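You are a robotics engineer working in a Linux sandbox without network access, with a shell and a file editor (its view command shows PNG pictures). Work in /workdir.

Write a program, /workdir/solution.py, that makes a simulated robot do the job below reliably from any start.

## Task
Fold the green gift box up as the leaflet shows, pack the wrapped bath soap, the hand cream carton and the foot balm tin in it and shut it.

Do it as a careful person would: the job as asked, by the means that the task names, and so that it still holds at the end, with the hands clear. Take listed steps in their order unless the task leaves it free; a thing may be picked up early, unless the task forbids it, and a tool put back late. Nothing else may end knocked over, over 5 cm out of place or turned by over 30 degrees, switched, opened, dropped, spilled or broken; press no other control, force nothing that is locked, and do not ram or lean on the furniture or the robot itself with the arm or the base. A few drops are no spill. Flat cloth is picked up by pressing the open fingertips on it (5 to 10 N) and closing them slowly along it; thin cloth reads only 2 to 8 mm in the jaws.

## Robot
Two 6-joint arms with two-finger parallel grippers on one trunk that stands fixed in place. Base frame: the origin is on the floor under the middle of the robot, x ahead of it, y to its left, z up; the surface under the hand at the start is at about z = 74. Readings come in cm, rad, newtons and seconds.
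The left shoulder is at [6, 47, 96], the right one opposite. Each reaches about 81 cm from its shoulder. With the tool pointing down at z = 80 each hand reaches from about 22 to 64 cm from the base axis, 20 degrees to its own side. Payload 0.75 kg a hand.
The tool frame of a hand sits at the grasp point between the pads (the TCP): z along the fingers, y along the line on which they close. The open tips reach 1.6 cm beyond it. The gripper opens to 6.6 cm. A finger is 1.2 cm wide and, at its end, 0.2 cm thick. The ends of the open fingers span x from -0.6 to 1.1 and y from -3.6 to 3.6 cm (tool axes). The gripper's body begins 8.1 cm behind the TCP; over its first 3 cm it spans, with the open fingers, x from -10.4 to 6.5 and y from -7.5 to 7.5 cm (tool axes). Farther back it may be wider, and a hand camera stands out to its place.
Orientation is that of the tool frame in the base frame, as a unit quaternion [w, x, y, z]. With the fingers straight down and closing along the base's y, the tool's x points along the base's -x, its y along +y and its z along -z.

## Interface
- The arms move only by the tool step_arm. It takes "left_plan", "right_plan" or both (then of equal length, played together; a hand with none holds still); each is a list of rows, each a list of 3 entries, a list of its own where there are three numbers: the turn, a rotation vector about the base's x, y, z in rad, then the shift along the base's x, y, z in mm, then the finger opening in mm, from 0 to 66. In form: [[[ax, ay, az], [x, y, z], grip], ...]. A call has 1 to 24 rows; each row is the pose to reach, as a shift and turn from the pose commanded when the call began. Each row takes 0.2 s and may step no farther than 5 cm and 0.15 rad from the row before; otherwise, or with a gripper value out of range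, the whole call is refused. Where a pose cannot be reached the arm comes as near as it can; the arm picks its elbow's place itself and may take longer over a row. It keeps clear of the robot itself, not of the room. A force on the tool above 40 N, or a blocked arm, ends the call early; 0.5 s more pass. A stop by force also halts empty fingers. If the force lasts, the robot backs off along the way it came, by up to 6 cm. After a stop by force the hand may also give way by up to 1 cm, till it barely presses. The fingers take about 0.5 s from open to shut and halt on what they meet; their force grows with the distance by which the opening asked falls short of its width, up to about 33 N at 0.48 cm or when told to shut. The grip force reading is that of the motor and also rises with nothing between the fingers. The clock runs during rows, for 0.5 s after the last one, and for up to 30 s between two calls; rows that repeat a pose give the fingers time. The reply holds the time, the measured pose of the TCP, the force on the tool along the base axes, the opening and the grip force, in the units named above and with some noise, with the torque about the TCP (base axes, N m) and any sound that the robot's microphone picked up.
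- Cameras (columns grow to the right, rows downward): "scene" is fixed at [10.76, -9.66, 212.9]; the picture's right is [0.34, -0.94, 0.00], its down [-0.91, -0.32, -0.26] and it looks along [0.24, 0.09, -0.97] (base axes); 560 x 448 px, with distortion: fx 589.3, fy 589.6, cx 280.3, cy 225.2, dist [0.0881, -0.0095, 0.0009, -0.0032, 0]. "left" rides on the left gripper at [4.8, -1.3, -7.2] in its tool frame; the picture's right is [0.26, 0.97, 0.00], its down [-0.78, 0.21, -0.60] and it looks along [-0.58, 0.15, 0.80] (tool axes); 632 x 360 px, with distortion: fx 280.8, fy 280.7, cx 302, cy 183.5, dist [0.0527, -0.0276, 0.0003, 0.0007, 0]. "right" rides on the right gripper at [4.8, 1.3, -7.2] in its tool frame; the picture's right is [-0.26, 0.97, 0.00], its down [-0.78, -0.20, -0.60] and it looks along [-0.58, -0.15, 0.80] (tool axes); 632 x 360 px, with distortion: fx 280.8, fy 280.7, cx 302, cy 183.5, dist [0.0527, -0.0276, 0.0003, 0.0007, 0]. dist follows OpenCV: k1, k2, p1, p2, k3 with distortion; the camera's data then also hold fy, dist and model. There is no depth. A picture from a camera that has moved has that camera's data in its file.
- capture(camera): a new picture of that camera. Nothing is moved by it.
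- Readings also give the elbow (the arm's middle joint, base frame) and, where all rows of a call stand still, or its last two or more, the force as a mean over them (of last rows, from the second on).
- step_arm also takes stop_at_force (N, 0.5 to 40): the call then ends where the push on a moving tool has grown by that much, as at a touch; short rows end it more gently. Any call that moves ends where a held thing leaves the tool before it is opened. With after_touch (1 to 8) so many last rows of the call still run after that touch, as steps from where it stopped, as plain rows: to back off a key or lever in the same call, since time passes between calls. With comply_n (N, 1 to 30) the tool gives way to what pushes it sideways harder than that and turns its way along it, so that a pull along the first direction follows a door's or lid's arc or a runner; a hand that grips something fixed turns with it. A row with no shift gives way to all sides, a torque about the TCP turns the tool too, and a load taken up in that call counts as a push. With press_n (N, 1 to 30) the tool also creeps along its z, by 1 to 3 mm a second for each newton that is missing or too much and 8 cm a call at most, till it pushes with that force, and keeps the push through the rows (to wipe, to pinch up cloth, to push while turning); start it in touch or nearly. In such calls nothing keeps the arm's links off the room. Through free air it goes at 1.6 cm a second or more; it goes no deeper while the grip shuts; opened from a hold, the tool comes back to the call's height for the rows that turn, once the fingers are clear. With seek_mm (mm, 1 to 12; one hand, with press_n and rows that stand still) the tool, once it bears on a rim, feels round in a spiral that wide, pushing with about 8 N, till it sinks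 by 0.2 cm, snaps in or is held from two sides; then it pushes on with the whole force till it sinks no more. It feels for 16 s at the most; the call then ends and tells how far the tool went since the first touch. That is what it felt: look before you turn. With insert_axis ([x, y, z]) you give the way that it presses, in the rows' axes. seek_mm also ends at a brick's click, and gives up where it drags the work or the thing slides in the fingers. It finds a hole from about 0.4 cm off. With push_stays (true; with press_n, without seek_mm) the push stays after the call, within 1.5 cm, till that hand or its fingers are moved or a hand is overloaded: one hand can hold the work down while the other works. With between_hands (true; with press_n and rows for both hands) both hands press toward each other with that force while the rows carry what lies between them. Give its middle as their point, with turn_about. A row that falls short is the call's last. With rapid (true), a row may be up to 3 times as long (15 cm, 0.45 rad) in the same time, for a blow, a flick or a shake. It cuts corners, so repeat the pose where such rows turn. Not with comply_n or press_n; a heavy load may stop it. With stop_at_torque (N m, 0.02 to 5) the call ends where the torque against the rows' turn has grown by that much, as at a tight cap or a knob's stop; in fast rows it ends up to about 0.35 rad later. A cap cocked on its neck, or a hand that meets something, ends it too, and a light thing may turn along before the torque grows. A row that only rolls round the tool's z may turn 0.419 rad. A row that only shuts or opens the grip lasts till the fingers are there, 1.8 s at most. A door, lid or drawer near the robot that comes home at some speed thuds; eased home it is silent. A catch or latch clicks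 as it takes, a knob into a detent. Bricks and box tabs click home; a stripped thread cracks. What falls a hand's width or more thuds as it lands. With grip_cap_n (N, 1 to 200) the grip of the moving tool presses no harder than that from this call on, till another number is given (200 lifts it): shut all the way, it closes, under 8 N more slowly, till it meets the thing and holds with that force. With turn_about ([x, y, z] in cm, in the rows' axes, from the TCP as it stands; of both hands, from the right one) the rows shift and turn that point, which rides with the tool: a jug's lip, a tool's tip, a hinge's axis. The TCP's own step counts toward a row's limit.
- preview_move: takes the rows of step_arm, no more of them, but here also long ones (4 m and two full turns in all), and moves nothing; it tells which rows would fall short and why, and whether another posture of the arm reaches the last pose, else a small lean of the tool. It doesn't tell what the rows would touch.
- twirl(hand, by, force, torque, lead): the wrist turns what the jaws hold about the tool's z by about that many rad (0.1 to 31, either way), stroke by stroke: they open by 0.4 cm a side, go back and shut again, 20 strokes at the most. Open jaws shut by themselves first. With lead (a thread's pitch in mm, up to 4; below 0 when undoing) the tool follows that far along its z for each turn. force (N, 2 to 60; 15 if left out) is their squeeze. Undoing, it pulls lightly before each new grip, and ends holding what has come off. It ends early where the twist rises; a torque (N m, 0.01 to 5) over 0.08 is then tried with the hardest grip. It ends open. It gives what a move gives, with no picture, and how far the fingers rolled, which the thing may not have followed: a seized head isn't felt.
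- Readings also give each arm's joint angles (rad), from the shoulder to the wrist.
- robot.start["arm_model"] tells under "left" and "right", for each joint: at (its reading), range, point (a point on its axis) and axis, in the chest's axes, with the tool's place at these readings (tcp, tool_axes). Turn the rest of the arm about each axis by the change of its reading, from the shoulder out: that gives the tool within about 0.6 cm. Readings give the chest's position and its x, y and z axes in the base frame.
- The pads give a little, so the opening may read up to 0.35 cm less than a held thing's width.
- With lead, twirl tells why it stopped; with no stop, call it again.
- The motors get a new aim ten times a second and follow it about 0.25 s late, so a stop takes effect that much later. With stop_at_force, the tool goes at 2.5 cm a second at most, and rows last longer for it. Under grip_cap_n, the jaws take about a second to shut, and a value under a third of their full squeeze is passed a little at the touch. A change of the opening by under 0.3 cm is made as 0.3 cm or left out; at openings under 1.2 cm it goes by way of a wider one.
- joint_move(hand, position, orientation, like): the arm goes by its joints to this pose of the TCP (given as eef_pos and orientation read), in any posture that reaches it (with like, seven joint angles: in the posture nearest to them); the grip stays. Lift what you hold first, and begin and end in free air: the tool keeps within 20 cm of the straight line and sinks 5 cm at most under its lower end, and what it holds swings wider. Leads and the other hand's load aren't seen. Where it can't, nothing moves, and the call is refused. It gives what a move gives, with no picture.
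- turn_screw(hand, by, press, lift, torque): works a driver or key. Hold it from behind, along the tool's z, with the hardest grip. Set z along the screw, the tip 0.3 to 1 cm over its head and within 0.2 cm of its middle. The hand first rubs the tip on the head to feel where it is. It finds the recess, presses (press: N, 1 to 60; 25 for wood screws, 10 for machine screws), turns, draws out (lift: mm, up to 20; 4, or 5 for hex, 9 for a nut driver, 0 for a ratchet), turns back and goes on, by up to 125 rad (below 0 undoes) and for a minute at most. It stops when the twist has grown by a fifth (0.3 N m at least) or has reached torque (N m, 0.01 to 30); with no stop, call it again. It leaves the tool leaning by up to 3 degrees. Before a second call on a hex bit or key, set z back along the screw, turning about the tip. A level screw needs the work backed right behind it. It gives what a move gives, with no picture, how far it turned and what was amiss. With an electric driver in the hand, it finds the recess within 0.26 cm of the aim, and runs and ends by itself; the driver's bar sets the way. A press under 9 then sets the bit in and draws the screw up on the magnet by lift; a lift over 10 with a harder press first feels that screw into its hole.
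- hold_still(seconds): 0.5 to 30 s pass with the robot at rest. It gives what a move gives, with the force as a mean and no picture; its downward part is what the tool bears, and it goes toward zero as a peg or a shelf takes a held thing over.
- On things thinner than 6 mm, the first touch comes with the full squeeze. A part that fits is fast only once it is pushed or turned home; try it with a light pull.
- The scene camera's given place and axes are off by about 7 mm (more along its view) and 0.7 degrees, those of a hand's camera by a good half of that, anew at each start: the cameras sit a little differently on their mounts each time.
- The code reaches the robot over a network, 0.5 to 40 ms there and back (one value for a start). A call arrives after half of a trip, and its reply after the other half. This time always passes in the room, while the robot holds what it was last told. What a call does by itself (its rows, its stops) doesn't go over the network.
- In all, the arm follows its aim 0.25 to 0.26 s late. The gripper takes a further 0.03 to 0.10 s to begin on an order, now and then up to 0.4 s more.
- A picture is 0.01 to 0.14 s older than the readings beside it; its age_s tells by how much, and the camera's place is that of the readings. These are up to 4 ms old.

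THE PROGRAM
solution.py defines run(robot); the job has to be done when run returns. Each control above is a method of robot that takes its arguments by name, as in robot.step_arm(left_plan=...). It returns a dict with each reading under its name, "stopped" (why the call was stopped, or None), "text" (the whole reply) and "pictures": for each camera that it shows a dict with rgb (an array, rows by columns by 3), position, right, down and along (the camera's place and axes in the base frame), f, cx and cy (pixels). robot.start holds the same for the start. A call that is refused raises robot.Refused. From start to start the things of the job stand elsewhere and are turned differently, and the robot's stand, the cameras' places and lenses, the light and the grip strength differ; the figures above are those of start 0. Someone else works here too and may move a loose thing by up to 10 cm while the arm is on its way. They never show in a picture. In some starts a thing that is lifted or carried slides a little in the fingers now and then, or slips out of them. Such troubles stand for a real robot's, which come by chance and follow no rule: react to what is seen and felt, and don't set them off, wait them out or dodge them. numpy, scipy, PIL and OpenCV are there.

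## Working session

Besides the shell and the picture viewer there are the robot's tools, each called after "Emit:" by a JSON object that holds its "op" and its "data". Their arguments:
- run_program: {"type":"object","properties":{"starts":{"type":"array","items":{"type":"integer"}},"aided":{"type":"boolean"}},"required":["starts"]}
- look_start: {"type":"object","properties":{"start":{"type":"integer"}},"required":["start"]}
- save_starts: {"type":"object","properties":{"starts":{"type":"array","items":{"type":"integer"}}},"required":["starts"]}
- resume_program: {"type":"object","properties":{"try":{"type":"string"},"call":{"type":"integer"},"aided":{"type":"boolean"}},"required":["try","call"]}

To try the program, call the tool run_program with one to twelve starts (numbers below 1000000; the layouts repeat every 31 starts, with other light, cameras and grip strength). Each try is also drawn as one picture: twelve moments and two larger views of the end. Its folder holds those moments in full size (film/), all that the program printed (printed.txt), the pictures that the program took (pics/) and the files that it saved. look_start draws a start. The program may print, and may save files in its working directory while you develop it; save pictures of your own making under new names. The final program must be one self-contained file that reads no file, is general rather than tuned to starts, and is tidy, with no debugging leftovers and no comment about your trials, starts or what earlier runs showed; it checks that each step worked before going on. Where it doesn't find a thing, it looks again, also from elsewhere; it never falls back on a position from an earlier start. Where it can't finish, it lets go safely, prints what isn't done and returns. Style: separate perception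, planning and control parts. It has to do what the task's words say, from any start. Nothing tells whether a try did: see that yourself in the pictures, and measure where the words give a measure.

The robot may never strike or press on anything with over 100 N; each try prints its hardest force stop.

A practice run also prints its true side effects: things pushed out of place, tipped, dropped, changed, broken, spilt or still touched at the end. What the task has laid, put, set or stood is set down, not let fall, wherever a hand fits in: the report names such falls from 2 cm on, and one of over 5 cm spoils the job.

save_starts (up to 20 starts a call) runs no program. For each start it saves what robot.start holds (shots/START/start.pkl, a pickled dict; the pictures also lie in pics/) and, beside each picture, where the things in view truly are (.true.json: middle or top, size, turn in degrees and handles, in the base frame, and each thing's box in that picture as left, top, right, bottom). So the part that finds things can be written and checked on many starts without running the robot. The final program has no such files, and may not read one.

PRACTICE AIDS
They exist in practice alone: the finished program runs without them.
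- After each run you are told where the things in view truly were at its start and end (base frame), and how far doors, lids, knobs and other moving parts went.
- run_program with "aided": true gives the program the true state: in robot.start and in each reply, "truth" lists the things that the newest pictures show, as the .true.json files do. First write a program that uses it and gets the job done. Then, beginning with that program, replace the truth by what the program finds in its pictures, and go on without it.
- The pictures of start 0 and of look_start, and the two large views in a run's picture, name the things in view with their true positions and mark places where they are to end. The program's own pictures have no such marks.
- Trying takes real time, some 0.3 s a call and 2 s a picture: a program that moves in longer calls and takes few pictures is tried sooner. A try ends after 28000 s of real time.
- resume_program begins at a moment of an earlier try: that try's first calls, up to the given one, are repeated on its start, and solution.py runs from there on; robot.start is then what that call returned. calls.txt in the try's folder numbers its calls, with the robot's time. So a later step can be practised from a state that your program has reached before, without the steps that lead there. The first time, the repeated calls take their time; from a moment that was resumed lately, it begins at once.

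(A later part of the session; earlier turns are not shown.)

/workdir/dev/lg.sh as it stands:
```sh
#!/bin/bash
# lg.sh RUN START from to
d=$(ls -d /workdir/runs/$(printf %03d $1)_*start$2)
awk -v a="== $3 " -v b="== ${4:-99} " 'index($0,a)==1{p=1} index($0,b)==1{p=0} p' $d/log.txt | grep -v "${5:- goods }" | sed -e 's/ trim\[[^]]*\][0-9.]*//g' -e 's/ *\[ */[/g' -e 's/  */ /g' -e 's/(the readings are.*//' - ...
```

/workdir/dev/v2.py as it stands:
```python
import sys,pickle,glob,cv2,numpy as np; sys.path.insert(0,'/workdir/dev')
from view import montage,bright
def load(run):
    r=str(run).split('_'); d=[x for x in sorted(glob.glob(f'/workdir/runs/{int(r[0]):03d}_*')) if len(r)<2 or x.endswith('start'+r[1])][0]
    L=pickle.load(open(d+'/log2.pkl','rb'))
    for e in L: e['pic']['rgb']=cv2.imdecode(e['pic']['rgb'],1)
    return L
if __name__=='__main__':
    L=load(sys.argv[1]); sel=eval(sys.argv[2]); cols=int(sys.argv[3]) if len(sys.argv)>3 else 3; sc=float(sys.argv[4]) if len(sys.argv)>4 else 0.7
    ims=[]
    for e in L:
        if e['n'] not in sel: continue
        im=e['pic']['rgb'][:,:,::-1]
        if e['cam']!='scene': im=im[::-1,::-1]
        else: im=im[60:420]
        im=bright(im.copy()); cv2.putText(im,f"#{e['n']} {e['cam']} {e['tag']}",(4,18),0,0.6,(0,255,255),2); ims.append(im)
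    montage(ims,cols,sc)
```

Emit:
{"op": "run_program", "data": {"starts": [365,366,367,368,369,370,371,372], "aided": true}}

```text
start 365: the program ran to its end; ended at 965 s after 552 calls; force stops 1, the hardest at 40 N; side effects: gb box roll is still touched; gb box inner is still touched; gb box back is still touched; picture: runs/124_start365/film.png
truly, at the start (base frame, cm): green gift box middle [28.2, 14.6, 74.1], turned 21.0 degrees; wrapped bath soap middle [23.6, -19.4, 75.1], turned 116.0 degrees; green gift box inside top [28.1, 14.7, 74.3], turned 21.0 degrees; hand cream carton middle [46.5, -8.8, 75.1], turned -148.0 degrees; foot balm tin middle [39.4, -22.5, 75.1], turned 111.0 degrees; green gift box inner wall middle [34.4, -1.5, 74.1], turned to -0.0 degrees (shut 90.0, open 0.0); green gift box wall top middle [33.4, 1.2, 74.1], turned to -0.0 degrees (shut 90.0, open 0.0); green gift box front wall middle [32.3, 4.0, 74.1], turned to -0.0 degrees (shut 90.0, open 0.0); green gift box right side middle [39.7, 19.1, 74.1], turned to 0.0 degrees (shut 90.0, open 0.0); green gift box right front ear middle [43.7, 8.6, 74.1], turned to -0.0 degrees (shut 90.0, open 0.0); green gift box back wall middle [24.1, 25.1, 74.1], turned to -0.0 degrees (shut 90.0, open 0.0); green gift box left front ear middle [20.8, -0.4, 74.1], turned to -0.0 degrees (shut 90.0, open 0.0); green gift box left side middle [16.7, 10.1, 74.1], turned to 0.0 degrees (shut 90.0, open 0.0); green gift box right back ear middle [35.6, 29.5, 74.1], turned to 0.0 degrees (shut 90.0, open 0.0); leaflet middle [62.1, 31.0, 87.3], turned -79.0 degrees; green gift box lid middle [20.2, 35.2, 74.1], turned to -0.0 degrees (shut 90.0, open 0.0)
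truly, at the end (base frame, cm): green gift box middle [39.8, -8.4, 74.1], turned 10.0 degrees; wrapped bath soap middle [23.6, -19.4, 75.1], turned 116.0 degrees; green gift box inside top [39.8, -8.2, 74.3], turned 10.0 degrees; hand cream carton middle [37.7, -44.5, 75.1], turned 180.0 degrees; foot balm tin middle [55.3, -38.3, 75.1], turned -66.0 degrees; green gift box back wall middle [37.8, 2.8, 74.1], turned to -0.0 degrees (shut 90.0, open 0.0); green gift box wall top middle [41.2, -16.6, 79.7], turned to 36.3 degrees (shut 90.0, open 0.0); green gift box inner wall middle [40.8, -14.0, 79.2], turned to 70.8 degrees (shut 90.0, open 0.0); green gift box right front ear middle [48.0, -14.7, 77.0], turned to 104.3 degrees (shut 90.0, open 0.0); green gift box front wall middle [41.3, -16.9, 76.8], turned to 91.0 degrees (shut 90.0, open 0.0); green gift box left back ear middle [31.6, -1.4, 77.0], turned to 89.1 degrees (shut 90.0, open 0.0); green gift box right back ear middle [45.2, 1.1, 77.0], turned to 88.6 degrees (shut 90.0, open 0.0); green gift box lid middle [36.0, 13.4, 74.2], turned to 0.0 degrees (shut 90.0, open 0.0); green gift box right side middle [49.5, -6.7, 76.8], turned to 85.8 degrees (shut 90.0, open 0.0); green gift box left front ear middle [34.2, -17.0, 77.0], turned to 106.3 degrees (shut 90.0, open 0.0); green gift box left lid wing middle [24.8, 11.8, 74.2], turned to 0.2 degrees (shut 90.0, open 0.0)
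truly, parts that move: green gift box inner wall turns from 90 (shut) to 0 (open) degrees: -0 at the start, -0.1 to 102 on the way, 70.8 at the end; green gift box wall top turns from 90 (shut) to 0 (open) degrees: -0 at the start, -0.1 to 76.3 on the way, 36.3 at the end; green gift box front wall turns from 90 (shut) to 0 (open) degrees: -0 at the start, -0.1 to 91.4 on the way, 91 at the end; green gift box right side turns from 90 (shut) to 0 (open) degrees: 0 at the start, 0 to 141.9 on the way, 85.8 at the end; green gift box right front ear turns from 90 (shut) to 0 (open) degrees: -0 at the start, -15.6 to 159.2 on the way, 104.3 at the end; green gift box back wall turns from 90 (shut) to 0 (open) degrees: -0 at the start, -0.7 to 7 on the way, -0 at the end; green gift box left front ear turns from 90 (shut) to 0 (open) degrees: -0 at the start, -17.2 to 160.6 on the way, 106.3 at the end; green gift box left side turns from 90 (shut) to 0 (open) degrees: 0 at the start, 0 to 142.6 on the way, 79.4 at the end
8 Trying again: the inner wall did not come down.
8 Trying again: the inner wall did not come down.
8 Trying again: the inner wall did not come down.
8 Trying again: the inner wall did not come down.
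8 Trying again: the inner wall did not come down.
8 Trying again: the inner wall did not come down.
8 Trying again: the inner wall did not come down.
8 FAILED Setback('a move was stopped: stopped in row 4 (right hand): the force on the tool passed its limit at 4
#552 [533s] fw=91 iw=71 lbe=89 lfe=106 ls=79 rbe=89 rfe=104 rs=86 wt=36

start 366: the program ran to its end; ended at 900 s after 524 calls; force stops 1, the hardest at 44 N; side effects: gb box lid is still touched; gb box does not stay where it was left; picture: runs/124_start366/film.png
truly, at the start (base frame, cm): green gift box middle [34.4, 21.1, 74.1], turned 48.0 degrees; wrapped bath soap middle [43.8, -4.2, 75.1], turned -27.0 degrees; green gift box inside top [34.2, 21.3, 74.3], turned 48.0 degrees; hand cream carton middle [55.9, -20.6, 75.1], turned 92.0 degrees; foot balm tin middle [53.4, 2.3, 75.1], turned -116.0 degrees; green gift box right side middle [42.6, 30.3, 74.1], turned to 0.0 degrees (shut 90.0, open 0.0); green gift box right front ear middle [51.0, 22.7, 74.1], turned to -0.0 degrees (shut 90.0, open 0.0); green gift box right back ear middle [34.3, 37.8, 74.1], turned to 0.0 degrees (shut 90.0, open 0.0); green gift box front wall middle [42.8, 13.5, 74.1], turned to -0.0 degrees (shut 90.0, open 0.0); leaflet middle [66.1, 36.0, 87.3], turned -53.0 degrees; green gift box wall top middle [45.0, 11.5, 74.1], turned to -0.0 degrees (shut 90.0, open 0.0); green gift box back wall middle [26.0, 28.7, 74.1], turned to -0.0 degrees (shut 90.0, open 0.0); green gift box inner wall middle [47.2, 9.6, 74.1], turned to -0.0 degrees (shut 90.0, open 0.0); green gift box left side middle [26.1, 12.0, 74.1], turned to 0.0 degrees (shut 90.0, open 0.0); green gift box right lid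 wing middle [25.3, 44.6, 74.1], turned to 0.0 degrees (shut 90.0, open 0.0); green gift box left front ear middle [34.5, 4.5, 74.1], turned to -0.0 degrees (shut 90.0, open 0.0)
truly, at the end (base frame, cm): green gift box middle [54.2, 51.5, 106.9], turned 93.0 degrees; wrapped bath soap middle [66.5, -30.1, 75.1], turned 1.0 degrees; green gift box inside top [54.0, 51.4, 107.0], turned 93.0 degrees; hand cream carton middle [61.8, -10.3, 75.1], turned 45.0 degrees; foot balm tin middle [65.5, -17.6, 75.1], turned -142.0 degrees; green gift box left lid wing middle [32.1, 43.6, 98.2], turned to 36.2 degrees (shut 90.0, open 0.0); green gift box lid middle [32.1, 50.6, 106.7], turned to -1.3 degrees (shut 90.0, open 0.0); green gift box left back ear middle [46.2, 45.1, 102.7], turned to 88.5 degrees (shut 90.0, open 0.0); green gift box lid flap middle [21.8, 50.3, 106.5], turned to 0.3 degrees (shut 90.0, open 0.0); green gift box back wall middle [42.9, 50.9, 106.9], turned to -1.0 degrees (shut 90.0, open 0.0); green gift box right lid wing middle [31.5, 53.8, 115.5], turned to 92.0 degrees (shut 90.0, open 0.0); green gift box right back ear middle [45.7, 52.4, 114.1], turned to 88.3 degrees (shut 90.0, open 0.0); green gift box left side middle [54.6, 44.1, 100.2], turned to 89.1 degrees (shut 90.0, open 0.0); green gift box right side middle [54.0, 54.6, 116.5], turned to 89.1 degrees (shut 90.0, open 0.0); green gift box inner wall middle [62.3, 49.7, 108.4], turned to 91.7 degrees (shut 90.0, open 0.0); green gift box wall top middle [62.8, 47.6, 109.8], turned to 87.5 degrees (shut 90.0, open 0.0)
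truly, parts that move: green gift box right side turns from 90 (shut) to 0 (open) degrees: 0 at the start, 0 to 148.8 on the way, 89.1 at the end; green gift box right front ear turns from 90 (shut) to 0 (open) degrees: -0 at the start, -34.1 to 160.9 on the way, 89.6 at the end; green gift box right back ear turns from 90 (shut) to 0 (open) degrees: 0 at the start, -34 to 159.8 on the way, 88.3 at the end; green gift box front wall turns from 90 (shut) to 0 (open) degrees: -0 at the start, -0.8 to 90.6 on the way, 89.5 at the end; green gift box wall top turns from 90 (shut) to 0 (open) degrees: -0 at the start, -0.1 to 87.7 on the way, 87.5 at the end; green gift box back wall turns from 90 (shut) to 0 (open) degrees: -0 at the start, -2.8 to 10.9 on the way, -1 at the end; green gift box inner wall turns from 90 (shut) to 0 (open) degrees: -0 at the start, -1.1 to 111.3 on the way, 91.7 at the end; green gift box left side turns from 90 (shut) to 0 (open) degrees: 0 at the start, 0 to 147.4 on the way, 89.1 at the end
10 Trying again: a move was stopped: stopped in row 2 (left hand): the force on the tool passed its limit at 44 N
10 Trying again: the box does not look as it should.
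10 Trying again: the box does not look as it should.
10 Trying again: the box does not look as it should.
10 Trying again: the box does not look as it should.
10 Trying again: the box does not look as it should.
10 Trying again: the box does not look as it should.
10 FAILED Setback('the box does not look as it should')
#524 [512s] fw=90 iw=92 lbe=88 lfe=90 llw=36 ls=89 rbe=88 rfe=90 rlw=92 rs=89 wt=88

start 367: the program ran to its end; ended at 1310 s after 768 calls; force stops 4, the hardest at 41 N; side effects: none; picture: runs/124_start367/film.png
truly, at the start (base frame, cm): green gift box middle [43.5, 16.5, 74.1], turned 0.0 degrees; wrapped bath soap middle [48.9, -17.0, 75.1], turned -152.0 degrees; green gift box inside top [43.5, 16.7, 74.3], turned 0.0 degrees; hand cream carton middle [35.0, -32.4, 75.1], turned 73.0 degrees; foot balm tin middle [38.2, -21.6, 75.1], turned 2.0 degrees; green gift box inner wall middle [43.4, -0.8, 74.1], turned to -0.0 degrees (shut 90.0, open 0.0); green gift box left front ear middle [31.2, 5.3, 74.1], turned to -0.0 degrees (shut 90.0, open 0.0); green gift box wall top middle [43.4, 2.2, 74.1], turned to -0.0 degrees (shut 90.0, open 0.0); green gift box left side middle [31.2, 16.6, 74.1], turned to 0.0 degrees (shut 90.0, open 0.0); green gift box front wall middle [43.5, 5.2, 74.1], turned to -0.0 degrees (shut 90.0, open 0.0); green gift box left back ear middle [31.3, 27.9, 74.1], turned to 0.0 degrees (shut 90.0, open 0.0); green gift box right front ear middle [55.8, 5.1, 74.1], turned to -0.0 degrees (shut 90.0, open 0.0); green gift box back wall middle [43.6, 27.8, 74.1], turned to -0.0 degrees (shut 90.0, open 0.0); green gift box right side middle [55.9, 16.4, 74.1], turned to 0.0 degrees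 (shut 90.0, open 0.0)
truly, at the end (base frame, cm): green gift box middle [35.2, -0.6, 74.1], turned -8.0 degrees; wrapped bath soap middle [37.3, -4.0, 75.4], turned -99.0 degrees; foot balm tin middle [38.2, 4.0, 75.4], turned 167.0 degrees; green gift box wall top middle [34.0, -8.9, 79.5], turned to 87.4 degrees (shut 90.0, open 0.0); green gift box front wall middle [34.0, -9.2, 76.8], turned to 89.5 degrees (shut 90.0, open 0.0); green gift box right front ear middle [40.7, -9.8, 76.8], turned to 89.6 degrees (shut 90.0, open 0.0); green gift box inner wall middle [34.1, -8.5, 76.9], turned to 91.8 degrees (shut 90.0, open 0.0); green gift box lid flap middle [34.2, -8.1, 76.9], turned to 86.3 degrees (shut 90.0, open 0.0); green gift box back wall middle [36.5, 8.1, 76.8], turned to 87.7 degrees (shut 90.0, open 0.0)
truly, parts that move: green gift box inner wall turns from 90 (shut) to 0 (open) degrees: -0 at the start, -0.1 to 108.4 on the way, 91.8 at the end; green gift box left front ear turns from 90 (shut) to 0 (open) degrees: -0 at the start, -40.9 to 159.9 on the way, 89.6 at the end; green gift box wall top turns from 90 (shut) to 0 (open) degrees: -0 at the start, -0.1 to 95.7 on the way, 87.4 at the end; green gift box left side turns from 90 (shut) to 0 (open) degrees: 0 at the start, 0 to 150.5 on the way, 89.7 at the end; green gift box front wall turns from 90 (shut) to 0 (open) degrees: -0 at the start, -0.1 to 90.5 on the way, 89.5 at the end; green gift box left back ear turns from 90 (shut) to 0 (open) degrees: 0 at the start, -40.9 to 159.1 on the way, 89.5 at the end; green gift box right front ear turns from 90 (shut) to 0 (open) degrees: -0 at the start, -39.3 to 158.8 on the way, 89.6 at the end; green gift box back wall turns from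 90 (shut) to 0 (open) degrees: -0 at the start, -1.4 to 90.6 on the way, 87.7 at the end
3 Trying again: a move was stopped: stopped in row 11 (left hand): the force on the tool passed its limit at 40 
3 Trying again: a move was stopped: stopped in row 14 (left hand): the force on the tool passed its limit at 40 
3 Trying again: a move was stopped: stopped in row 13 (left hand): the force on the tool passed its limit at 40 
8 Trying again: the inner wall did not come down.
10 Trying again: a move was stopped: stopped in row 5 (left hand): the force on the tool passed its limit at 41 N
#768 [684s] bw=88 fw=90 iw=92 lbe=90 lfe=90 llw=90 ls=90 l=94 lf=86 rbe=90 rfe=90 rlw=90 rs=90 wt=87

start 368: the program ran to its end; ended at 1077 s after 638 calls; force stops 2, the hardest at 42 N; side effects: none; picture: runs/124_start368/film.png
truly, at the start (base frame, cm): green gift box middle [43.5, 11.9, 74.1], turned 1.0 degrees; wrapped bath soap middle [28.4, -21.1, 75.1], turned 165.0 degrees; green gift box inside top [43.5, 12.1, 74.3], turned 1.0 degrees; hand cream carton middle [37.5, -13.7, 75.1], turned -174.0 degrees; foot balm tin middle [55.2, -21.1, 75.1], turned -67.0 degrees; green gift box left side middle [31.2, 11.7, 74.1], turned to 0.0 degrees (shut 90.0, open 0.0); green gift box left front ear middle [31.4, 0.4, 74.1], turned to -0.0 degrees (shut 90.0, open 0.0); green gift box front wall middle [43.7, 0.6, 74.1], turned to -0.0 degrees (shut 90.0, open 0.0); green gift box wall top middle [43.7, -2.4, 74.1], turned to -0.0 degrees (shut 90.0, open 0.0); green gift box left back ear middle [31.0, 23.0, 74.1], turned to 0.0 degrees (shut 90.0, open 0.0); green gift box inner wall middle [43.8, -5.4, 74.1], turned to -0.0 degrees (shut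 90.0, open 0.0); green gift box back wall middle [43.3, 23.2, 74.1], turned to -0.0 degrees (shut 90.0, open 0.0); green gift box right side middle [55.8, 12.1, 74.1], turned to 0.0 degrees (shut 90.0, open 0.0); green gift box right front ear middle [56.0, 0.8, 74.1], turned to -0.0 degrees (shut 90.0, open 0.0); green gift box left lid wing middle [31.9, 34.2, 74.1], turned to 0.0 degrees (shut 90.0, open 0.0); green gift box right back ear middle [55.6, 23.3, 74.1], turned to 0.0 degrees (shut 90.0, open 0.0)
truly, at the end (base frame, cm): green gift box middle [35.8, 0.6, 74.1], turned -8.0 degrees; wrapped bath soap middle [37.9, -2.8, 75.4], turned 81.0 degrees; foot balm tin middle [38.6, 4.6, 75.4], turned -61.0 degrees; green gift box wall top middle [34.7, -7.7, 79.5], turned to 85.5 degrees (shut 90.0, open 0.0); green gift box back wall middle [37.0, 9.2, 76.8], turned to 87.7 degrees (shut 90.0, open 0.0); green gift box front wall middle [34.6, -8.1, 76.8], turned to 89.5 degrees (shut 90.0, open 0.0); green gift box right front ear middle [41.3, -8.6, 76.8], turned to 89.6 degrees (shut 90.0, open 0.0); green gift box inner wall middle [34.7, -7.3, 76.9], turned to 93.7 degrees (shut 90.0, open 0.0); green gift box lid flap middle [34.8, -6.9, 76.7], turned to 85.5 degrees (shut 90.0, open 0.0); green gift box right back ear middle [43.6, 7.9, 76.8], turned to 89.5 degrees (shut 90.0, open 0.0)
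truly, parts that move: green gift box left side turns from 90 (shut) to 0 (open) degrees: 0 at the start, 0 to 143.6 on the way, 89.7 at the end; green gift box left front ear turns from 90 (shut) to 0 (open) degrees: -0 at the start, -19.9 to 161 on the way, 89.6 at the end; green gift box front wall turns from 90 (shut) to 0 (open) degrees: -0 at the start, -0.1 to 90.5 on the way, 89.5 at the end; green gift box wall top turns from 90 (shut) to 0 (open) degrees: -0 at the start, -0.1 to 86.4 on the way, 85.5 at the end; green gift box left back ear turns from 90 (shut) to 0 (open) degrees: 0 at the start, -19.9 to 161.1 on the way, 89.5 at the end; green gift box inner wall turns from 90 (shut) to 0 (open) degrees: -0 at the start, -0.1 to 111.6 on the way, 93.7 at the end; green gift box back wall turns from 90 (shut) to 0 (open) degrees: -0 at the start, -1 to 90.6 on the way, 87.7 at the end; green gift box right side turns from 90 (shut) to 0 (open) degrees: 0 at the start, 0 to 144.2 on the way, 89.7 at the end
8 Trying again: a move was stopped: stopped in row 2 (right hand): the force on the tool passed its limit at 42 
8 Trying again: a move was stopped: stopped in row 2 (right hand): the force on the tool passed its limit at 40 
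#638 [577s] bw=88 fw=90 iw=94 lbe=90 lfe=90 llw=90 ls=90 l=94 lf=86 rbe=90 rfe=90 rlw=90 rs=90 wt=86

start 369: the program ran to its end; ended at 1227 s after 721 calls; force stops 1, the hardest at 40 N; side effects: none; picture: runs/124_start369/film.png
truly, at the start (base frame, cm): green gift box middle [36.4, 15.5, 74.1], turned 23.0 degrees; wrapped bath soap middle [55.0, -27.7, 75.1], turned -53.0 degrees; green gift box inside top [36.3, 15.7, 74.3], turned 23.0 degrees; hand cream carton middle [52.8, -8.7, 75.1], turned 75.0 degrees; foot balm tin middle [37.9, -24.0, 75.1], turned 46.0 degrees; green gift box left side middle [25.0, 10.8, 74.1], turned to 0.0 degrees (shut 90.0, open 0.0); green gift box left front ear middle [29.3, 0.4, 74.1], turned to -0.0 degrees (shut 90.0, open 0.0); green gift box front wall middle [40.7, 5.0, 74.1], turned to -0.0 degrees (shut 90.0, open 0.0); green gift box left back ear middle [20.7, 21.2, 74.1], turned to 0.0 degrees (shut 90.0, open 0.0); green gift box wall top middle [41.9, 2.3, 74.1], turned to -0.0 degrees (shut 90.0, open 0.0); green gift box inner wall middle [43.0, -0.4, 74.1], turned to -0.0 degrees (shut 90.0, open 0.0); green gift box back wall middle [32.0, 26.0, 74.1], turned to -0.0 degrees (shut 90.0, open 0.0); green gift box right side middle [47.8, 20.2, 74.1], turned to 0.0 degrees (shut 90.0, open 0.0); green gift box right front ear middle [52.1, 9.8, 74.1], turned to -0.0 degrees (shut 90.0, open 0.0); green gift box left lid wing middle [17.4, 31.9, 74.1], turned to 0.0 degrees (shut 90.0, open 0.0); green gift box right back ear middle [43.4, 30.6, 74.1], turned to 0.0 degrees (shut 90.0, open 0.0)
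truly, at the end (base frame, cm): green gift box middle [34.8, -0.6, 74.1], turned -8.0 degrees; wrapped bath soap middle [36.8, -3.7, 75.4], turned -99.0 degrees; foot balm tin middle [37.2, 3.9, 75.4], turned -73.0 degrees; green gift box wall top middle [33.6, -8.9, 79.5], turned to 87.9 degrees (shut 90.0, open 0.0); green gift box front wall middle [33.5, -9.2, 76.8], turned to 89.5 degrees (shut 90.0, open 0.0); green gift box right front ear middle [40.2, -9.9, 76.8], turned to 89.6 degrees (shut 90.0, open 0.0); green gift box inner wall middle [33.6, -8.5, 76.9], turned to 91.3 degrees (shut 90.0, open 0.0); green gift box lid flap middle [33.7, -8.1, 76.9], turned to 86.3 degrees (shut 90.0, open 0.0); green gift box back wall middle [36.0, 8.1, 76.8], turned to 87.7 degrees (shut 90.0, open 0.0); green gift box right back ear middle [42.6, 6.7, 76.8], turned to 89.5 degrees (shut 90.0, open 0.0)
truly, parts that move: green gift box left side turns from 90 (shut) to 0 (open) degrees: 0 at the start, 0 to 142.7 on the way, 89.6 at the end; green gift box left front ear turns from 90 (shut) to 0 (open) degrees: -0 at the start, -17.4 to 160.5 on the way, 89.6 at the end; green gift box front wall turns from 90 (shut) to 0 (open) degrees: -0 at the start, -0.1 to 90.6 on the way, 89.5 at the end; green gift box left back ear turns from 90 (shut) to 0 (open) degrees: 0 at the start, -17.4 to 157.6 on the way, 89.5 at the end; green gift box wall top turns from 90 (shut) to 0 (open) degrees: -0 at the start, -0.1 to 88 on the way, 87.9 at the end; green gift box inner wall turns from 90 (shut) to 0 (open) degrees: -0 at the start, -0.1 to 111 on the way, 91.3 at the end; green gift box back wall turns from 90 (shut) to 0 (open) degrees: -0 at the start, -1.6 to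 90.6 on the way, 87.7 at the end; green gift box right side turns from 90 (shut) to 0 (open) degrees: 0 at the start, 0 to 143.5 on the way, 89.6 at the end
10 Trying again: a move was stopped: stopped in row 2 (left hand): the force on the tool passed its limit at 40 N
#721 [641s] bw=88 fw=90 iw=91 lbe=90 lfe=90 llw=90 ls=90 l=94 lf=86 rbe=90 rfe=90 rlw=91 rs=90 wt=88

start 370: the program ran to its end; ended at 1207 s after 732 calls; force stops 1, the hardest at 41 N; side effects: none; picture: runs/124_start370/film.png
truly, at the start (base frame, cm): green gift box middle [46.4, 20.2, 74.1], turned 4.0 degrees; wrapped bath soap middle [44.7, -11.9, 75.1], turned -54.0 degrees; green gift box inside top [46.4, 20.4, 74.3], turned 4.0 degrees; hand cream carton middle [51.7, -28.1, 75.1], turned -94.0 degrees; foot balm tin middle [35.1, -10.4, 75.1], turned 122.0 degrees; green gift box left side middle [34.2, 19.4, 74.1], turned to 0.0 degrees (shut 90.0, open 0.0); green gift box left front ear middle [34.9, 8.2, 74.1], turned to -0.0 degrees (shut 90.0, open 0.0); green gift box inner wall middle [47.6, 3.0, 74.1], turned to -0.0 degrees (shut 90.0, open 0.0); green gift box wall top middle [47.4, 5.9, 74.1], turned to -0.0 degrees (shut 90.0, open 0.0); green gift box left back ear middle [33.4, 30.7, 74.1], turned to 0.0 degrees (shut 90.0, open 0.0); green gift box front wall middle [47.2, 8.9, 74.1], turned to -0.0 degrees (shut 90.0, open 0.0); green gift box back wall middle [45.7, 31.5, 74.1], turned to -0.0 degrees (shut 90.0, open 0.0); green gift box left lid wing middle [33.7, 41.9, 74.1], turned to 0.0 degrees (shut 90.0, open 0.0); green gift box right side middle [58.7, 21.0, 74.1], turned to 0.0 degrees (shut 90.0, open 0.0); green gift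 box right front ear middle [59.5, 9.8, 74.1], turned to -0.0 degrees (shut 90.0, open 0.0); green gift box lid middle [45.0, 42.3, 74.1], turned to 0.0 degrees (shut 90.0, open 0.0)
truly, at the end (base frame, cm): green gift box middle [39.4, -0.9, 74.1], turned 1.0 degrees; wrapped bath soap middle [42.3, -3.2, 75.4], turned 90.0 degrees; foot balm tin middle [41.3, 3.4, 75.4], turned 96.0 degrees; green gift box wall top middle [39.5, -9.3, 79.5], turned to 82.9 degrees (shut 90.0, open 0.0); green gift box front wall middle [39.5, -9.6, 76.8], turned to 89.5 degrees (shut 90.0, open 0.0); green gift box inner wall middle [39.5, -8.9, 76.9], turned to 96.2 degrees (shut 90.0, open 0.0); green gift box lid flap middle [39.5, -8.4, 76.7], turned to 85.5 degrees (shut 90.0, open 0.0); green gift box back wall middle [39.3, 7.8, 76.8], turned to 87.7 degrees (shut 90.0, open 0.0); green gift box right front ear middle [46.2, -9.2, 76.8], turned to 89.6 degrees (shut 90.0, open 0.0); green gift box right back ear middle [46.1, 7.5, 76.8], turned to 89.5 degrees (shut 90.0, open 0.0)
truly, parts that move: green gift box left side turns from 90 (shut) to 0 (open) degrees: 0 at the start, 0 to 148.2 on the way, 89.7 at the end; green gift box left front ear turns from 90 (shut) to 0 (open) degrees: -0 at the start, -31.4 to 161.6 on the way, 89.6 at the end; green gift box inner wall turns from 90 (shut) to 0 (open) degrees: -0 at the start, -0.1 to 119.9 on the way, 96.2 at the end; green gift box wall top turns from 90 (shut) to 0 (open) degrees: -0 at the start, -0.1 to 84 on the way, 82.9 at the end; green gift box left back ear turns from 90 (shut) to 0 (open) degrees: 0 at the start, -31.3 to 162.1 on the way, 89.5 at the end; green gift box front wall turns from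 90 (shut) to 0 (open) degrees: -0 at the start, -0.1 to 91.2 on the way, 89.5 at the end; green gift box back wall turns from 90 (shut) to 0 (open) degrees: -0 at the start, -1.3 to 90.6 on the way, 87.7 at the end; green gift box left lid wing turns from 90 (shut) to 0 (open) degrees: 0 at the start, 0 to 159.8 on the way, 89.5 at the end
8 Trying again: a pose was out of reach.
8 Trying again: a move was stopped: stopped in row 2 (left hand): the force on the tool passed its limit at 41 N
#732 [640s] bw=88 fw=90 iw=96 lbe=90 lfe=90 llw=90 ls=90 l=94 lf=86 rbe=90 rfe=90 rlw=91 rs=90 wt=83

start 371: the program ran to its end; ended at 1284 s after 761 calls; force stops 5, the hardest at 40 N; side effects: none; picture: runs/124_start371/film.png
truly, at the start (base frame, cm): green gift box middle [43.6, 22.2, 74.1], turned 11.0 degrees; wrapped bath soap middle [54.3, -8.6, 75.1], turned -16.0 degrees; green gift box inside top [43.6, 22.3, 74.3], turned 11.0 degrees; hand cream carton middle [28.0, -3.1, 75.1], turned 39.0 degrees; foot balm tin middle [39.9, -8.0, 75.1], turned 4.0 degrees; green gift box left side middle [31.5, 19.9, 74.1], turned to 0.0 degrees (shut 90.0, open 0.0); green gift box left back ear middle [29.4, 30.9, 74.1], turned to 0.0 degrees (shut 90.0, open 0.0); green gift box back wall middle [41.5, 33.3, 74.1], turned to -0.0 degrees (shut 90.0, open 0.0); green gift box left front ear middle [33.6, 8.8, 74.1], turned to -0.0 degrees (shut 90.0, open 0.0); green gift box front wall middle [45.7, 11.0, 74.1], turned to -0.0 degrees (shut 90.0, open 0.0); green gift box wall top middle [46.3, 8.1, 74.1], turned to -0.0 degrees (shut 90.0, open 0.0); green gift box right side middle [55.7, 24.5, 74.1], turned to 0.0 degrees (shut 90.0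, open 0.0); green gift box inner wall middle [46.8, 5.2, 74.1], turned to -0.0 degrees (shut 90.0, open 0.0); green gift box left lid wing middle [28.4, 42.1, 74.1], turned to 0.0 degrees (shut 90.0, open 0.0); green gift box lid middle [39.5, 43.9, 74.1], turned to 0.0 degrees (shut 90.0, open 0.0); green gift box right back ear middle [53.6, 35.5, 74.1], turned to 0.0 degrees (shut 90.0, open 0.0)
truly, at the end (base frame, cm): green gift box middle [35.4, 0.6, 74.1], turned -9.0 degrees; wrapped bath soap middle [37.4, -3.1, 75.4], turned 80.0 degrees; foot balm tin middle [37.9, 4.6, 75.4], turned 171.0 degrees; green gift box wall top middle [34.0, -7.7, 79.5], turned to 85.5 degrees (shut 90.0, open 0.0); green gift box back wall middle [36.8, 9.2, 76.8], turned to 87.7 degrees (shut 90.0, open 0.0); green gift box front wall middle [33.9, -8.0, 76.8], turned to 89.5 degrees (shut 90.0, open 0.0); green gift box right front ear middle [40.6, -8.8, 76.8], turned to 89.6 degrees (shut 90.0, open 0.0); green gift box inner wall middle [34.1, -7.3, 76.9], turned to 93.7 degrees (shut 90.0, open 0.0); green gift box lid flap middle [34.1, -6.8, 77.0], turned to 86.5 degrees (shut 90.0, open 0.0); green gift box right back ear middle [43.4, 7.7, 76.8], turned to 89.5 degrees (shut 90.0, open 0.0)
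truly, parts that move: green gift box left side turns from 90 (shut) to 0 (open) degrees: 0 at the start, 0 to 145 on the way, 89.6 at the end; green gift box left back ear turns from 90 (shut) to 0 (open) degrees: 0 at the start, -24.8 to 161.6 on the way, 89.5 at the end; green gift box back wall turns from 90 (shut) to 0 (open) degrees: -0 at the start, -0.7 to 90.6 on the way, 87.7 at the end; green gift box left front ear turns from 90 (shut) to 0 (open) degrees: -0 at the start, -24.9 to 161.3 on the way, 89.6 at the end; green gift box front wall turns from 90 (shut) to 0 (open) degrees: -0 at the start, -0.1 to 90.6 on the way, 89.5 at the end; green gift box wall top turns from 90 (shut) to 0 (open) degrees: -0 at the start, -0.1 to 86.2 on the way, 85.5 at the end; green gift box right side turns from 90 (shut) to 0 (open) degrees: 0 at the start, 0 to 145 on the way, 89.6 at the end; green gift box inner wall turns from 90 (shut) to 0 (open) degrees: -0 at the start, -0.1 to 115.3 on the way, 93.7 at the end
2 Trying again: a move was stopped: stopped in row 11 (left hand): the force on the tool passed its limit at 40 
3 Trying again: a move was stopped: stopped in row 11 (left hand): the force on the tool passed its limit at 40 
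8 Trying again: a move was stopped: stopped in row 6 (right hand): the force on the tool passed its limit at 40 
8 Trying again: a move was stopped: stopped in row 2 (right hand): the force on the tool passed its limit at 40 
9 Trying again: a move was stopped: stopped in row 13 (left hand): the force on the tool passed its limit at 40 
#761 [690s] bw=88 fw=90 iw=94 lbe=90 lfe=90 llw=90 ls=90 l=93 lf=86 rbe=90 rfe=90 rlw=91 rs=90 wt=86

start 372: the program ran to its end; ended at 1093 s after 629 calls; force stops 0; side effects: none; picture: runs/124_start372/film.png
truly, at the start (base frame, cm): green gift box middle [40.7, 4.2, 74.1], turned 21.0 degrees; wrapped bath soap middle [64.0, -24.0, 75.1], turned 92.0 degrees; green gift box inside top [40.6, 4.4, 74.3], turned 21.0 degrees; hand cream carton middle [50.7, -21.6, 75.1], turned 21.0 degrees; foot balm tin middle [45.2, -30.0, 75.1], turned -66.0 degrees; green gift box left back ear middle [25.2, 10.3, 74.1], turned to 0.0 degrees (shut 90.0, open 0.0); green gift box left side middle [29.2, -0.2, 74.1], turned to 0.0 degrees (shut 90.0, open 0.0); green gift box back wall middle [36.6, 14.8, 74.1], turned to -0.0 degrees (shut 90.0, open 0.0); green gift box left lid wing middle [22.1, 21.1, 74.1], turned to 0.0 degrees (shut 90.0, open 0.0); green gift box left front ear middle [33.3, -10.7, 74.1], turned to -0.0 degrees (shut 90.0, open 0.0); green gift box inner wall middle [46.9, -11.9, 74.1], turned to -0.0 degrees (shut 90.0, open 0.0); green gift box lid middle [32.7, 24.9, 74.1], turned to -0.0 degrees (shut 90.0, open 0.0); green gift box wall top middle [45.8, -9.1, 74.1], turned to -0.0 degrees (shut 90.0, open 0.0); green gift box front wall middle [44.8, -6.3, 74.1], turned to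 -0.0 degrees (shut 90.0, open 0.0); green gift box right back ear middle [48.1, 19.2, 74.1], turned to 0.0 degrees (shut 90.0, open 0.0); green gift box right side middle [52.2, 8.7, 74.1], turned to 0.0 degrees (shut 90.0, open 0.0)
truly, at the end (base frame, cm): green gift box middle [34.9, 0.3, 74.1], turned -5.0 degrees; wrapped bath soap middle [37.6, -2.5, 75.4], turned 84.0 degrees; foot balm tin middle [37.2, 4.6, 75.4], turned -129.0 degrees; green gift box wall top middle [34.3, -8.0, 79.5], turned to 87.5 degrees (shut 90.0, open 0.0); green gift box back wall middle [35.6, 9.0, 76.8], turned to 87.7 degrees (shut 90.0, open 0.0); green gift box front wall middle [34.3, -8.4, 76.8], turned to 89.5 degrees (shut 90.0, open 0.0); green gift box inner wall middle [34.3, -7.7, 76.9], turned to 91.7 degrees (shut 90.0, open 0.0); green gift box right front ear middle [41.0, -8.6, 76.8], turned to 89.6 degrees (shut 90.0, open 0.0); green gift box lid flap middle [34.3, -7.2, 76.9], turned to 86.2 degrees (shut 90.0, open 0.0); green gift box right back ear middle [42.3, 8.1, 76.8], turned to 89.5 degrees (shut 90.0, open 0.0)
truly, parts that move: green gift box left back ear turns from 90 (shut) to 0 (open) degrees: 0 at the start, -24.9 to 159.9 on the way, 89.5 at the end; green gift box left side turns from 90 (shut) to 0 (open) degrees: 0 at the start, 0 to 145.4 on the way, 89.6 at the end; green gift box back wall turns from 90 (shut) to 0 (open) degrees: -0 at the start, -1.6 to 90.5 on the way, 87.7 at the end; green gift box left lid wing turns from 90 (shut) to 0 (open) degrees: 0 at the start, 0 to 157.6 on the way, 89.3 at the end; green gift box left front ear turns from 90 (shut) to 0 (open) degrees: -0 at the start, -24.9 to 161.6 on the way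, 89.6 at the end; green gift box inner wall turns from 90 (shut) to 0 (open) degrees: -0 at the start, -0.1 to 111 on the way, 91.7 at the end; green gift box lid turns from 90 (shut) to 0 (open) degrees: -0 at the start, -1.3 to 93.9 on the way, 93.6 at the end; green gift box wall top turns from 90 (shut) to 0 (open) degrees: -0 at the start, -0.1 to 87.9 on the way, 87.5 at the end
#629 [600s] bw=88 fw=90 iw=92 lbe=90 lfe=90 llw=89 ls=90 l=94 lf=86 rbe=90 rfe=90 rlw=91 rs=90 wt=88
```

```bash
cd /workdir && dev/lg.sh 124 366 10 11 | cut -c1-170 | head -20; echo; dev/lg.sh 124 365 2 9 "plan \|goods" | cut -c1-170 | grep -v "approach l" | head -70 | tail -48; sed -n '/^class Bend/,/^class Ear/p' src/d_plan.py;  sed -n '/^class Front/,/^class Seat/p' src/d_plan.py
```

```text
== 10 #491 fold the left lid wing[470s] fw=90 iw=92 lbe=88 lfe=90 ls=89 rbe=88 rfe=90 rlw=92 rs=89 wt=88
 plan Bend ('left lid wing', 'left', -1, 3) 2.0 
 #495 approach l[42.6 2.5 8.4] e[-0.4 0.1 -0.4] llw=2/0 w0.000
 #507 bend l[42.6 2.6 8.3] e[-0.4 0.2 -0.4] llw=16/15 w0.000
 !514['stopped in row 2 (left hand): force at 44 N 
Trying again: a move was stopped: stopped in row 2 (left hand): force at 44 N 
 #518 persist[42.6 2.6 8.3] e[-11.6 -49. -85.2] llw=16/36 w1.000
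Trying again: the box does not look as it should.
 #519 persist[42.6 2.6 8.3] e[-11.6 -49. -85.2] llw=16/36 w1.000
Trying again: the box does not look as it should.
 #520 persist[42.6 2.6 8.3] e[-11.6 -49. -85.2] llw=16/36 w1.000
Trying again: the box does not look as it should.
 #521 persist[42.6 2.6 8.3] e[-11.6 -49. -85.2] llw=16/36 w1.000
Trying again: the box does not look as it should.
 #522 persist[42.6 2.6 8.3] e[-11.6 -49. -85.2] llw=16/36 w1.000
Trying again: the box does not look as it should.
 #523 persist[42.6 2.6 8.3] e[-11.6 -48.9 -85.2] llw=16/36 w1.000
Trying again: the box does not look as it should.
 #524 persist[42.6 2.6 8.3] e[-11.6 -48.9 -84.2] llw=16/36 w1.000
FAILED Setback('the box does not look as it should')

 #155 bend l[40.3 13.4 19. ] e[-0.3 0. 0.1] ls=26/26 lbe=4/0 lfe=1/0 w0.000
 #166 bend l[40.3 13.4 18.9] e[-0.3 0. 0. ] ls=51/51 lbe=3/0 lfe=0/0 w0.000
 #177 bend l[40.2 13.3 18.8] e[-0.2 0.1 -0. ] ls=80/79 lbe=-0/-3 lfe=-4/-3 w0.000
== 4 #177 fold the right back ear in[179s] lbe=-3 lfe=-3 ls=79 rbe=-2 rfe=-2 rs=79
 #181 approach r[40.2 13.3 18.8] e[-0.2 0.1 0. ] w0.001
 #198 fold_ear l[40.2 13.4 18.8] e[-0.3 0.1 0. ] rbe=90/90 rs=78/79 w0.000
== 5 #198 fold the left back ear in[196s] lbe=-3 lfe=-3 ls=79 rbe=90 rfe=-2 rs=79
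 #212 fold_ear l[40.2 13.3 19. ] e[-0.3 0.1 0.1] lbe=90/90 ls=80/79 w0.001
== 6 #212 fold the right front ear in[211s] lbe=90 lfe=-3 ls=79 rbe=90 rfe=-2 rs=79
 move Carry ('left side', 'right', 1, -4, 0)[40.2 13.3 19. ] ->[39.5 -8. 10. ]
 #235 approach r[40.2 13.4 18.9] e[-0.3 0.2 0.1] w0.003
 #244 move_box r[39. -7.7 10.5] e[-0.3 0.1 0. ] w0.005
 #258 approach r[39. -7.7 10.6] e[-0.3 0.1 0. ] rfe=-1/-2 w0.002
 #265 fold_ear r[39. -7.6 10.8] e[-0.4 0.2 0.2] rfe=89/89 rs=80/80 w0.005
== 7 #265 fold the left front ear in[255s] lbe=90 lfe=-3 ls=79 rbe=89 rfe=89 rs=80
 #269 approach r[39. -7.6 10.6] e[-0.4 0.2 0.1] lfe=-3/-3 w0.002
 #277 fold_ear r[39. -7.5 10.6] e[-0.3 0.3 0.1] lfe=89/90 ls=80/79 w0.005
== 8 #277 roll the front wall over the ears[269s] lbe=90 lfe=90 ls=79 rbe=89 rfe=89 rs=80
 #310 approach r[39. -7.8 10.5] e[-0.4 0.2 0.1] fw=0/0 wt=0/0 iw=-1/-0 w0.003
 #330 approach r[39. -7.3 10.8] e[-0.4 0.6 0. ] fw=29/27 wt=25/39 iw=16/4 w0.001
Trying again: the inner wall did not come down.
 #347 persist[38.7 -4.9 13.1] e[-0.2 0.4 0.3] fw=60/52 wt=41/43 iw=-1/24 w0.000
 #361 approach r[38.7 -5. 13.1] e[-0.3 0.4 0.3] fw=62/52 wt=1/43 iw=47/24 w0.001
Trying again: the inner wall did not come down.
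 #376 persist[38.6 -4.2 12.7] e[-0.3 0.4 0.2] fw=53/52 wt=7/38 iw=85/58 w0.000
 #390 approach r[38.6 -4.2 12.7] e[-0.3 0.5 0.3] fw=54/52 wt=5/38 iw=90/58 w0.001
Trying again: the inner wall did not come down.
 #406 persist[38.6 -4. 13.2] e[-0.3 0.3 0.2] fw=57/53 wt=2/37 iw=84/58 w0.000
 #420 approach r[38.6 -4.1 13.2] e[-0.3 0.3 0.3] fw=56/52 wt=4/37 iw=82/58 w0.001
Trying again: the inner wall did not come down.
 #437 persist[38.5 -3.5 13.6] e[-0.3 0.5 0.2] fw=56/53 wt=5/37 iw=80/54 w0.000
 #449 approach r[38.7 -3.7 13.6] e[-0.3 0.4 0.3] fw=54/52 wt=1/37 iw=82/54 w0.001
Trying again: the inner wall did not come down.
 #464 persist[38.6 -3.3 14.3] e[-0.3 0.4 0.3] fw=58/53 wt=-3/37 iw=83/55 w0.000
 #477 approach r[38.8 -3.5 14. ] e[-0.3 0.5 0.2] fw=53/52 wt=-1/37 iw=75/55 w0.001
Trying again: the inner wall did not come down.
 #493 persist[38.7 -2.9 15.1] e[-0.4 0.4 0.3] fw=57/53 wt=-3/37 iw=79/51 w0.000
 #506 approach r[38.9 -3.1 15. ] e[-0.3 0.4 0.2] fw=53/52 wt=-0/37 iw=74/51 w0.000
Trying again: the inner wall did not come down.
 #520 persist[38.7 -2.3 16.1] e[-0.3 0.4 0.3] fw=56/53 wt=9/37 iw=71/53 w0.000
 move Carry ('left side', 'right', 1, -4, 0)[38.7 -2.3 16.1] ->[39.5 -8. 10. ]
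 #524 approach r[38.7 -2.3 16.1] e[-0.3 0.4 0.3] w0.006
 #532 move_box r[39.4 -7.8 10.1] e[-0.3 0.4 0.2] w0.039
 #546 approach r[39.5 -8.1 10.1] e[-0.3 0.3 0.3] fw=54/52 wt=12/37 iw=73/53 w0.001
 !552['stopped in row 4 (right hand): force at 40 N 
FAILED Setback('a move was stopped: stopped in row 4 (right hand): force at 40 N 
travel err[0.3 0.5 0.7][-0. -0. -0.1]
#552[533s] fw=91 iw=71 lbe=89 lfe=106 ls=79 rbe=89 rfe=104 rs=86 wt=36
class Bend(Plan):
    """Bends a panel up: the inner finger pins the card by the crease, the outer one lifts the edge."""
    STYLES, PUSH = (HANDS, (1, -1), (0, -3, 3)), 22
    TILT = 48

    def lay_out(self, name, hand, sign, along):
        panel = PANELS[name]
        self.name, self.sign, self.out = name, sign, self.box.R @ panel.outward
        self.width = ((panel.outline - panel.crease) @ panel.outward).max()
        along *= 0.5 if 'wing' in name else 1
        self.crease = self.box.to_base(panel.crease + along * np.cross(UP, panel.outward) + CARD * UP)
        self.liking, raised = -0.1 * abs(along), self.box.folded({name: 45})
        self.lifted = np.vstack([raised.on(n, p.outline) for n, p in PANELS.items() if name in (n, p.parent)])
        near, far = self.crease - 0.8 * self.out, self.crease - 3.6 * self.out
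        return hand, [self.way(near + 8 * UP, 0, 66), self.way(near, -2, 66),
                      self.way(near, self.TILT, 58), self.way(far, self.TILT, 12)]

    def way(self, tip, tilt, gap, force=None, opening=None):
        """The inner fingertip at `tip`, with the fingers truly `opening` apart."""
        return Way(tip, tool_axes(lean(self.out, tilt), self.sign * self.out), gap, force,
                   fingertip(-self.sign, gap if opening is None else opening))


class Ear(Plan):
class Front(Plan):
    """Rolls the front wall, its top and the inner wall over the ears, with the right hand."""
    STYLES = (((3.3, 12), (5, -4)),)

    def lay_out(self, style):
        self.back, (self.aside, self.slant) = self.box.R[:, 1], style
        self.trust = 1 if self.slant > 0 else 0.15
        return 'right', [self.way(-21.5, 9, 38, 48), self.way(-20.6, 0, 20, 66), self.way(-21, 0.2, 42, 45),
                         self.way(-12, 3.6, -12, 0), self.rolling(-20, 2, 56, 20), self.rolling(-9.6, 3.6, 55, 58),
                         self.rolling(-8.9, 2.2, -12, 12)]

    def way(self, y, z, tilt, gap, push=None, opening=None):
        """The outer fingertip at y, z in the box's axes; `push` is (backward, downward)."""
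        return Way(self.box.at(0, y, z), tool_axes(lean(self.back, tilt), self.back), gap,
                   None if push is None else push[0] * self.back - push[1] * UP,
                   fingertip(-1, gap if opening is None else opening))

    def rolling(self, y, z, tilt, gap, push=None):
        """Like `way`, but off the middle and, when upright, leaning away from the left hand."""
        way = self.way(y, z, tilt, gap, push).shifted(self.aside * self.box.R[:, 0])
        return way._replace(R=turn(self.back, np.interp(tilt, [5, 30], [self.slant, 0])) @ way.R)


class Seat(Plan):
```

```bash
cd /workdir && python3 dev/v2.py 124_365 "[330,347,361,376,390,546]" 3 0.62; cp tmp/v.png tmp/a.png; python3 dev/v2.py 124_366 "[506,507,518]" 3 0.62; sed -n 508,519p runs/124_start366/calls.txt | tr '\n' ';'; for s in 367 368 369 370 371 372; do echo; echo $s; dev/lg.sh 124 $s 8 9 "plan \|goods\|approach l" | cut -c1-130 | grep -v "^==\|move"; done; grep -h "force at\|force on" runs/12[14]_start*/log.txt | grep '!' | wc -l
```

```text
508 869.0 s step_arm;509 870.1 s step_arm;510 871.0 s step_arm;511 872.5 s step_arm;512 884.4 s step_arm;513 889.1 s step_arm;514 889.9 s step_arm;515 890.8 s step_arm;516 892.1 s step_arm;517 895.5 s step_arm;518 895.5 s capture;519 896.2 s capture;
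367
 #357 approach r[39.8 -1.6 -0.8] e[0.8 -0.7 -0.6] fw=4/0 wt=-3/1 iw=-2/-0 w0.001
 #379 approach r[39.5 -1.6 -1.7] e[0.8 -0.7 -0.4] fw=30/27 wt=-1/29 iw=35/9 w0.003
Trying again: the inner wall did not come down.
 #395 persist[39.5 -1.1 -0.3] e[0.8 -0.7 -0.4] fw=55/52 wt=43/53 iw=111/56 w0.000
 #408 approach r[39.5 -1.1 -0.5] e[0.7 -0.6 -0.6] fw=54/52 wt=48/53 iw=63/56 w0.006
 !429['heard: click, click']
 #438 fold_front r[39.3 -0.6 0.7] e[0.8 -0.7 -0.4] w0.001

368
 #266 approach r[39.9 0.1 -9.3] e[0.5 -0.2 -0.3] fw=2/0 wt=-3/0 iw=2/0 w0.001
 !276['stopped in row 2 (right hand): force at 42 N 
 #283 persist[39.8 0.1 -9.4] e[0.4 -0.3 -0.4] fw=9/0 wt=20/10 iw=-0/8 w0.000
 #296 approach r[39.9 0.1 -9.3] e[0.5 -0.3 -0.4] fw=5/0 wt=5/10 iw=6/8 w0.002
 #317 approach r[39.6 0.1 -10.5] e[0.6 -0.2 -0.2] fw=23/22 wt=22/31 iw=17/11 w0.015
 !339['heard: click, click']
 !340['stopped in row 2 (right hand): force at 40 N 
 #348 persist[39.8 0.5 -9.4] e[0.6 -0.3 -0.1] fw=91/90 wt=39/86 iw=87/93 w0.000
 #350 fold_front r[39.8 0.5 -9.4] e[0.6 -0.3 -0.1] w0.000

369
 #314 approach r[39.7 -1.5 0.5] e[0.3 0.2 -0.1] fw=2/0 wt=-2/0 iw=-1/-0 w0.001
 #337 approach r[39.7 -1.2 0.8] e[0.4 0.3 0.4] fw=23/34 wt=33/30 iw=5/6 w0.045
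 !359['heard: click, click']
 #368 fold_front r[38.9 -0.5 1.4] e[0.2 0.1 -0.1] w0.001

370
 #276 approach r[37.8 0.4 0. ] e[0.4 0.1 -0.3] fw=3/0 wt=1/1 iw=-1/-0 w0.001
 #298 approach r[37.7 0.4 -0.4] e[0.5 0.1 -0.1] fw=27/29 wt=43/34 iw=-0/7 w0.000
 !317["left hand out of reach, approached as far as the arm can: row 4 (row 4: the arm would meet the robot's body; s"]
Trying again: a pose was out of reach.
 #325 persist[38. 0.1 0.6] e[0.7 -0.1 0.2] fw=58/52 wt=3/34 iw=106/71 w0.004
 #338 approach r[38. 0. 0.3] e[0.6 0. 0. ] fw=55/52 wt=9/34 iw=104/71 w0.004
 !346['stopped in row 2 (left hand): force at 41 N 
 #352 persist[40. -3.3 2.9] e[0.6 0.1 0.1] fw=45/46 wt=73/27 iw=11/58 w0.005
 #382 approach r[40. -3.4 2.9] e[0.6 -0. 0.1] fw=46/46 wt=71/27 iw=12/58 w0.002
 !407['heard: click, click']
 #415 fold_front r[40.5 -3.1 2. ] e[0.5 0.1 -0.1] w0.001

371
 #346 approach r[37.9 -0.1 -0.2] e[0. -0.1 -0.1] fw=0/-0 wt=2/1 iw=2/0 w0.004
 !353['stopped in row 6 (right hand): force at 40 N 
 #360 persist[37.9 -0.1 -0.2] e[-0. -0.2 -0.1] fw=-0/-0 wt=-1/1 iw=2/0 w0.000
 #371 approach r[37.9 -0.1 -0.2] e[0. -0.1 -0. ] fw=-1/-0 wt=2/1 iw=3/0 w0.002
 #394 approach r[37.8 -0.2 -0.5] e[0. -0.2 0.1] fw=30/27 wt=2/37 iw=38/6 w0.003
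 !415['heard: click, click']
 !416['stopped in row 2 (right hand): force at 40 N 
 #424 persist[37.6 1.2 -0. ] e[-0. -0.1 0.1] fw=91/90 wt=30/86 iw=113/93 w0.000
 #426 fold_front r[37.6 1.2 -0. ] e[-0. -0.1 0.1] w0.000

372
 #279 approach r[39.1 0.1 -10. ] e[-0.1 0.1 -0.2] fw=4/0 wt=0/0 iw=-5/-0 w0.001
 #300 approach r[38.9 0.1 -10.5] e[-0.2 0.1 -0.2] fw=38/31 wt=7/34 iw=29/9 w0.000
 !321['heard: click, click']
 #330 fold_front r[38.7 0.3 -9.2] e[-0. 0. 0.] w0.001
21
```

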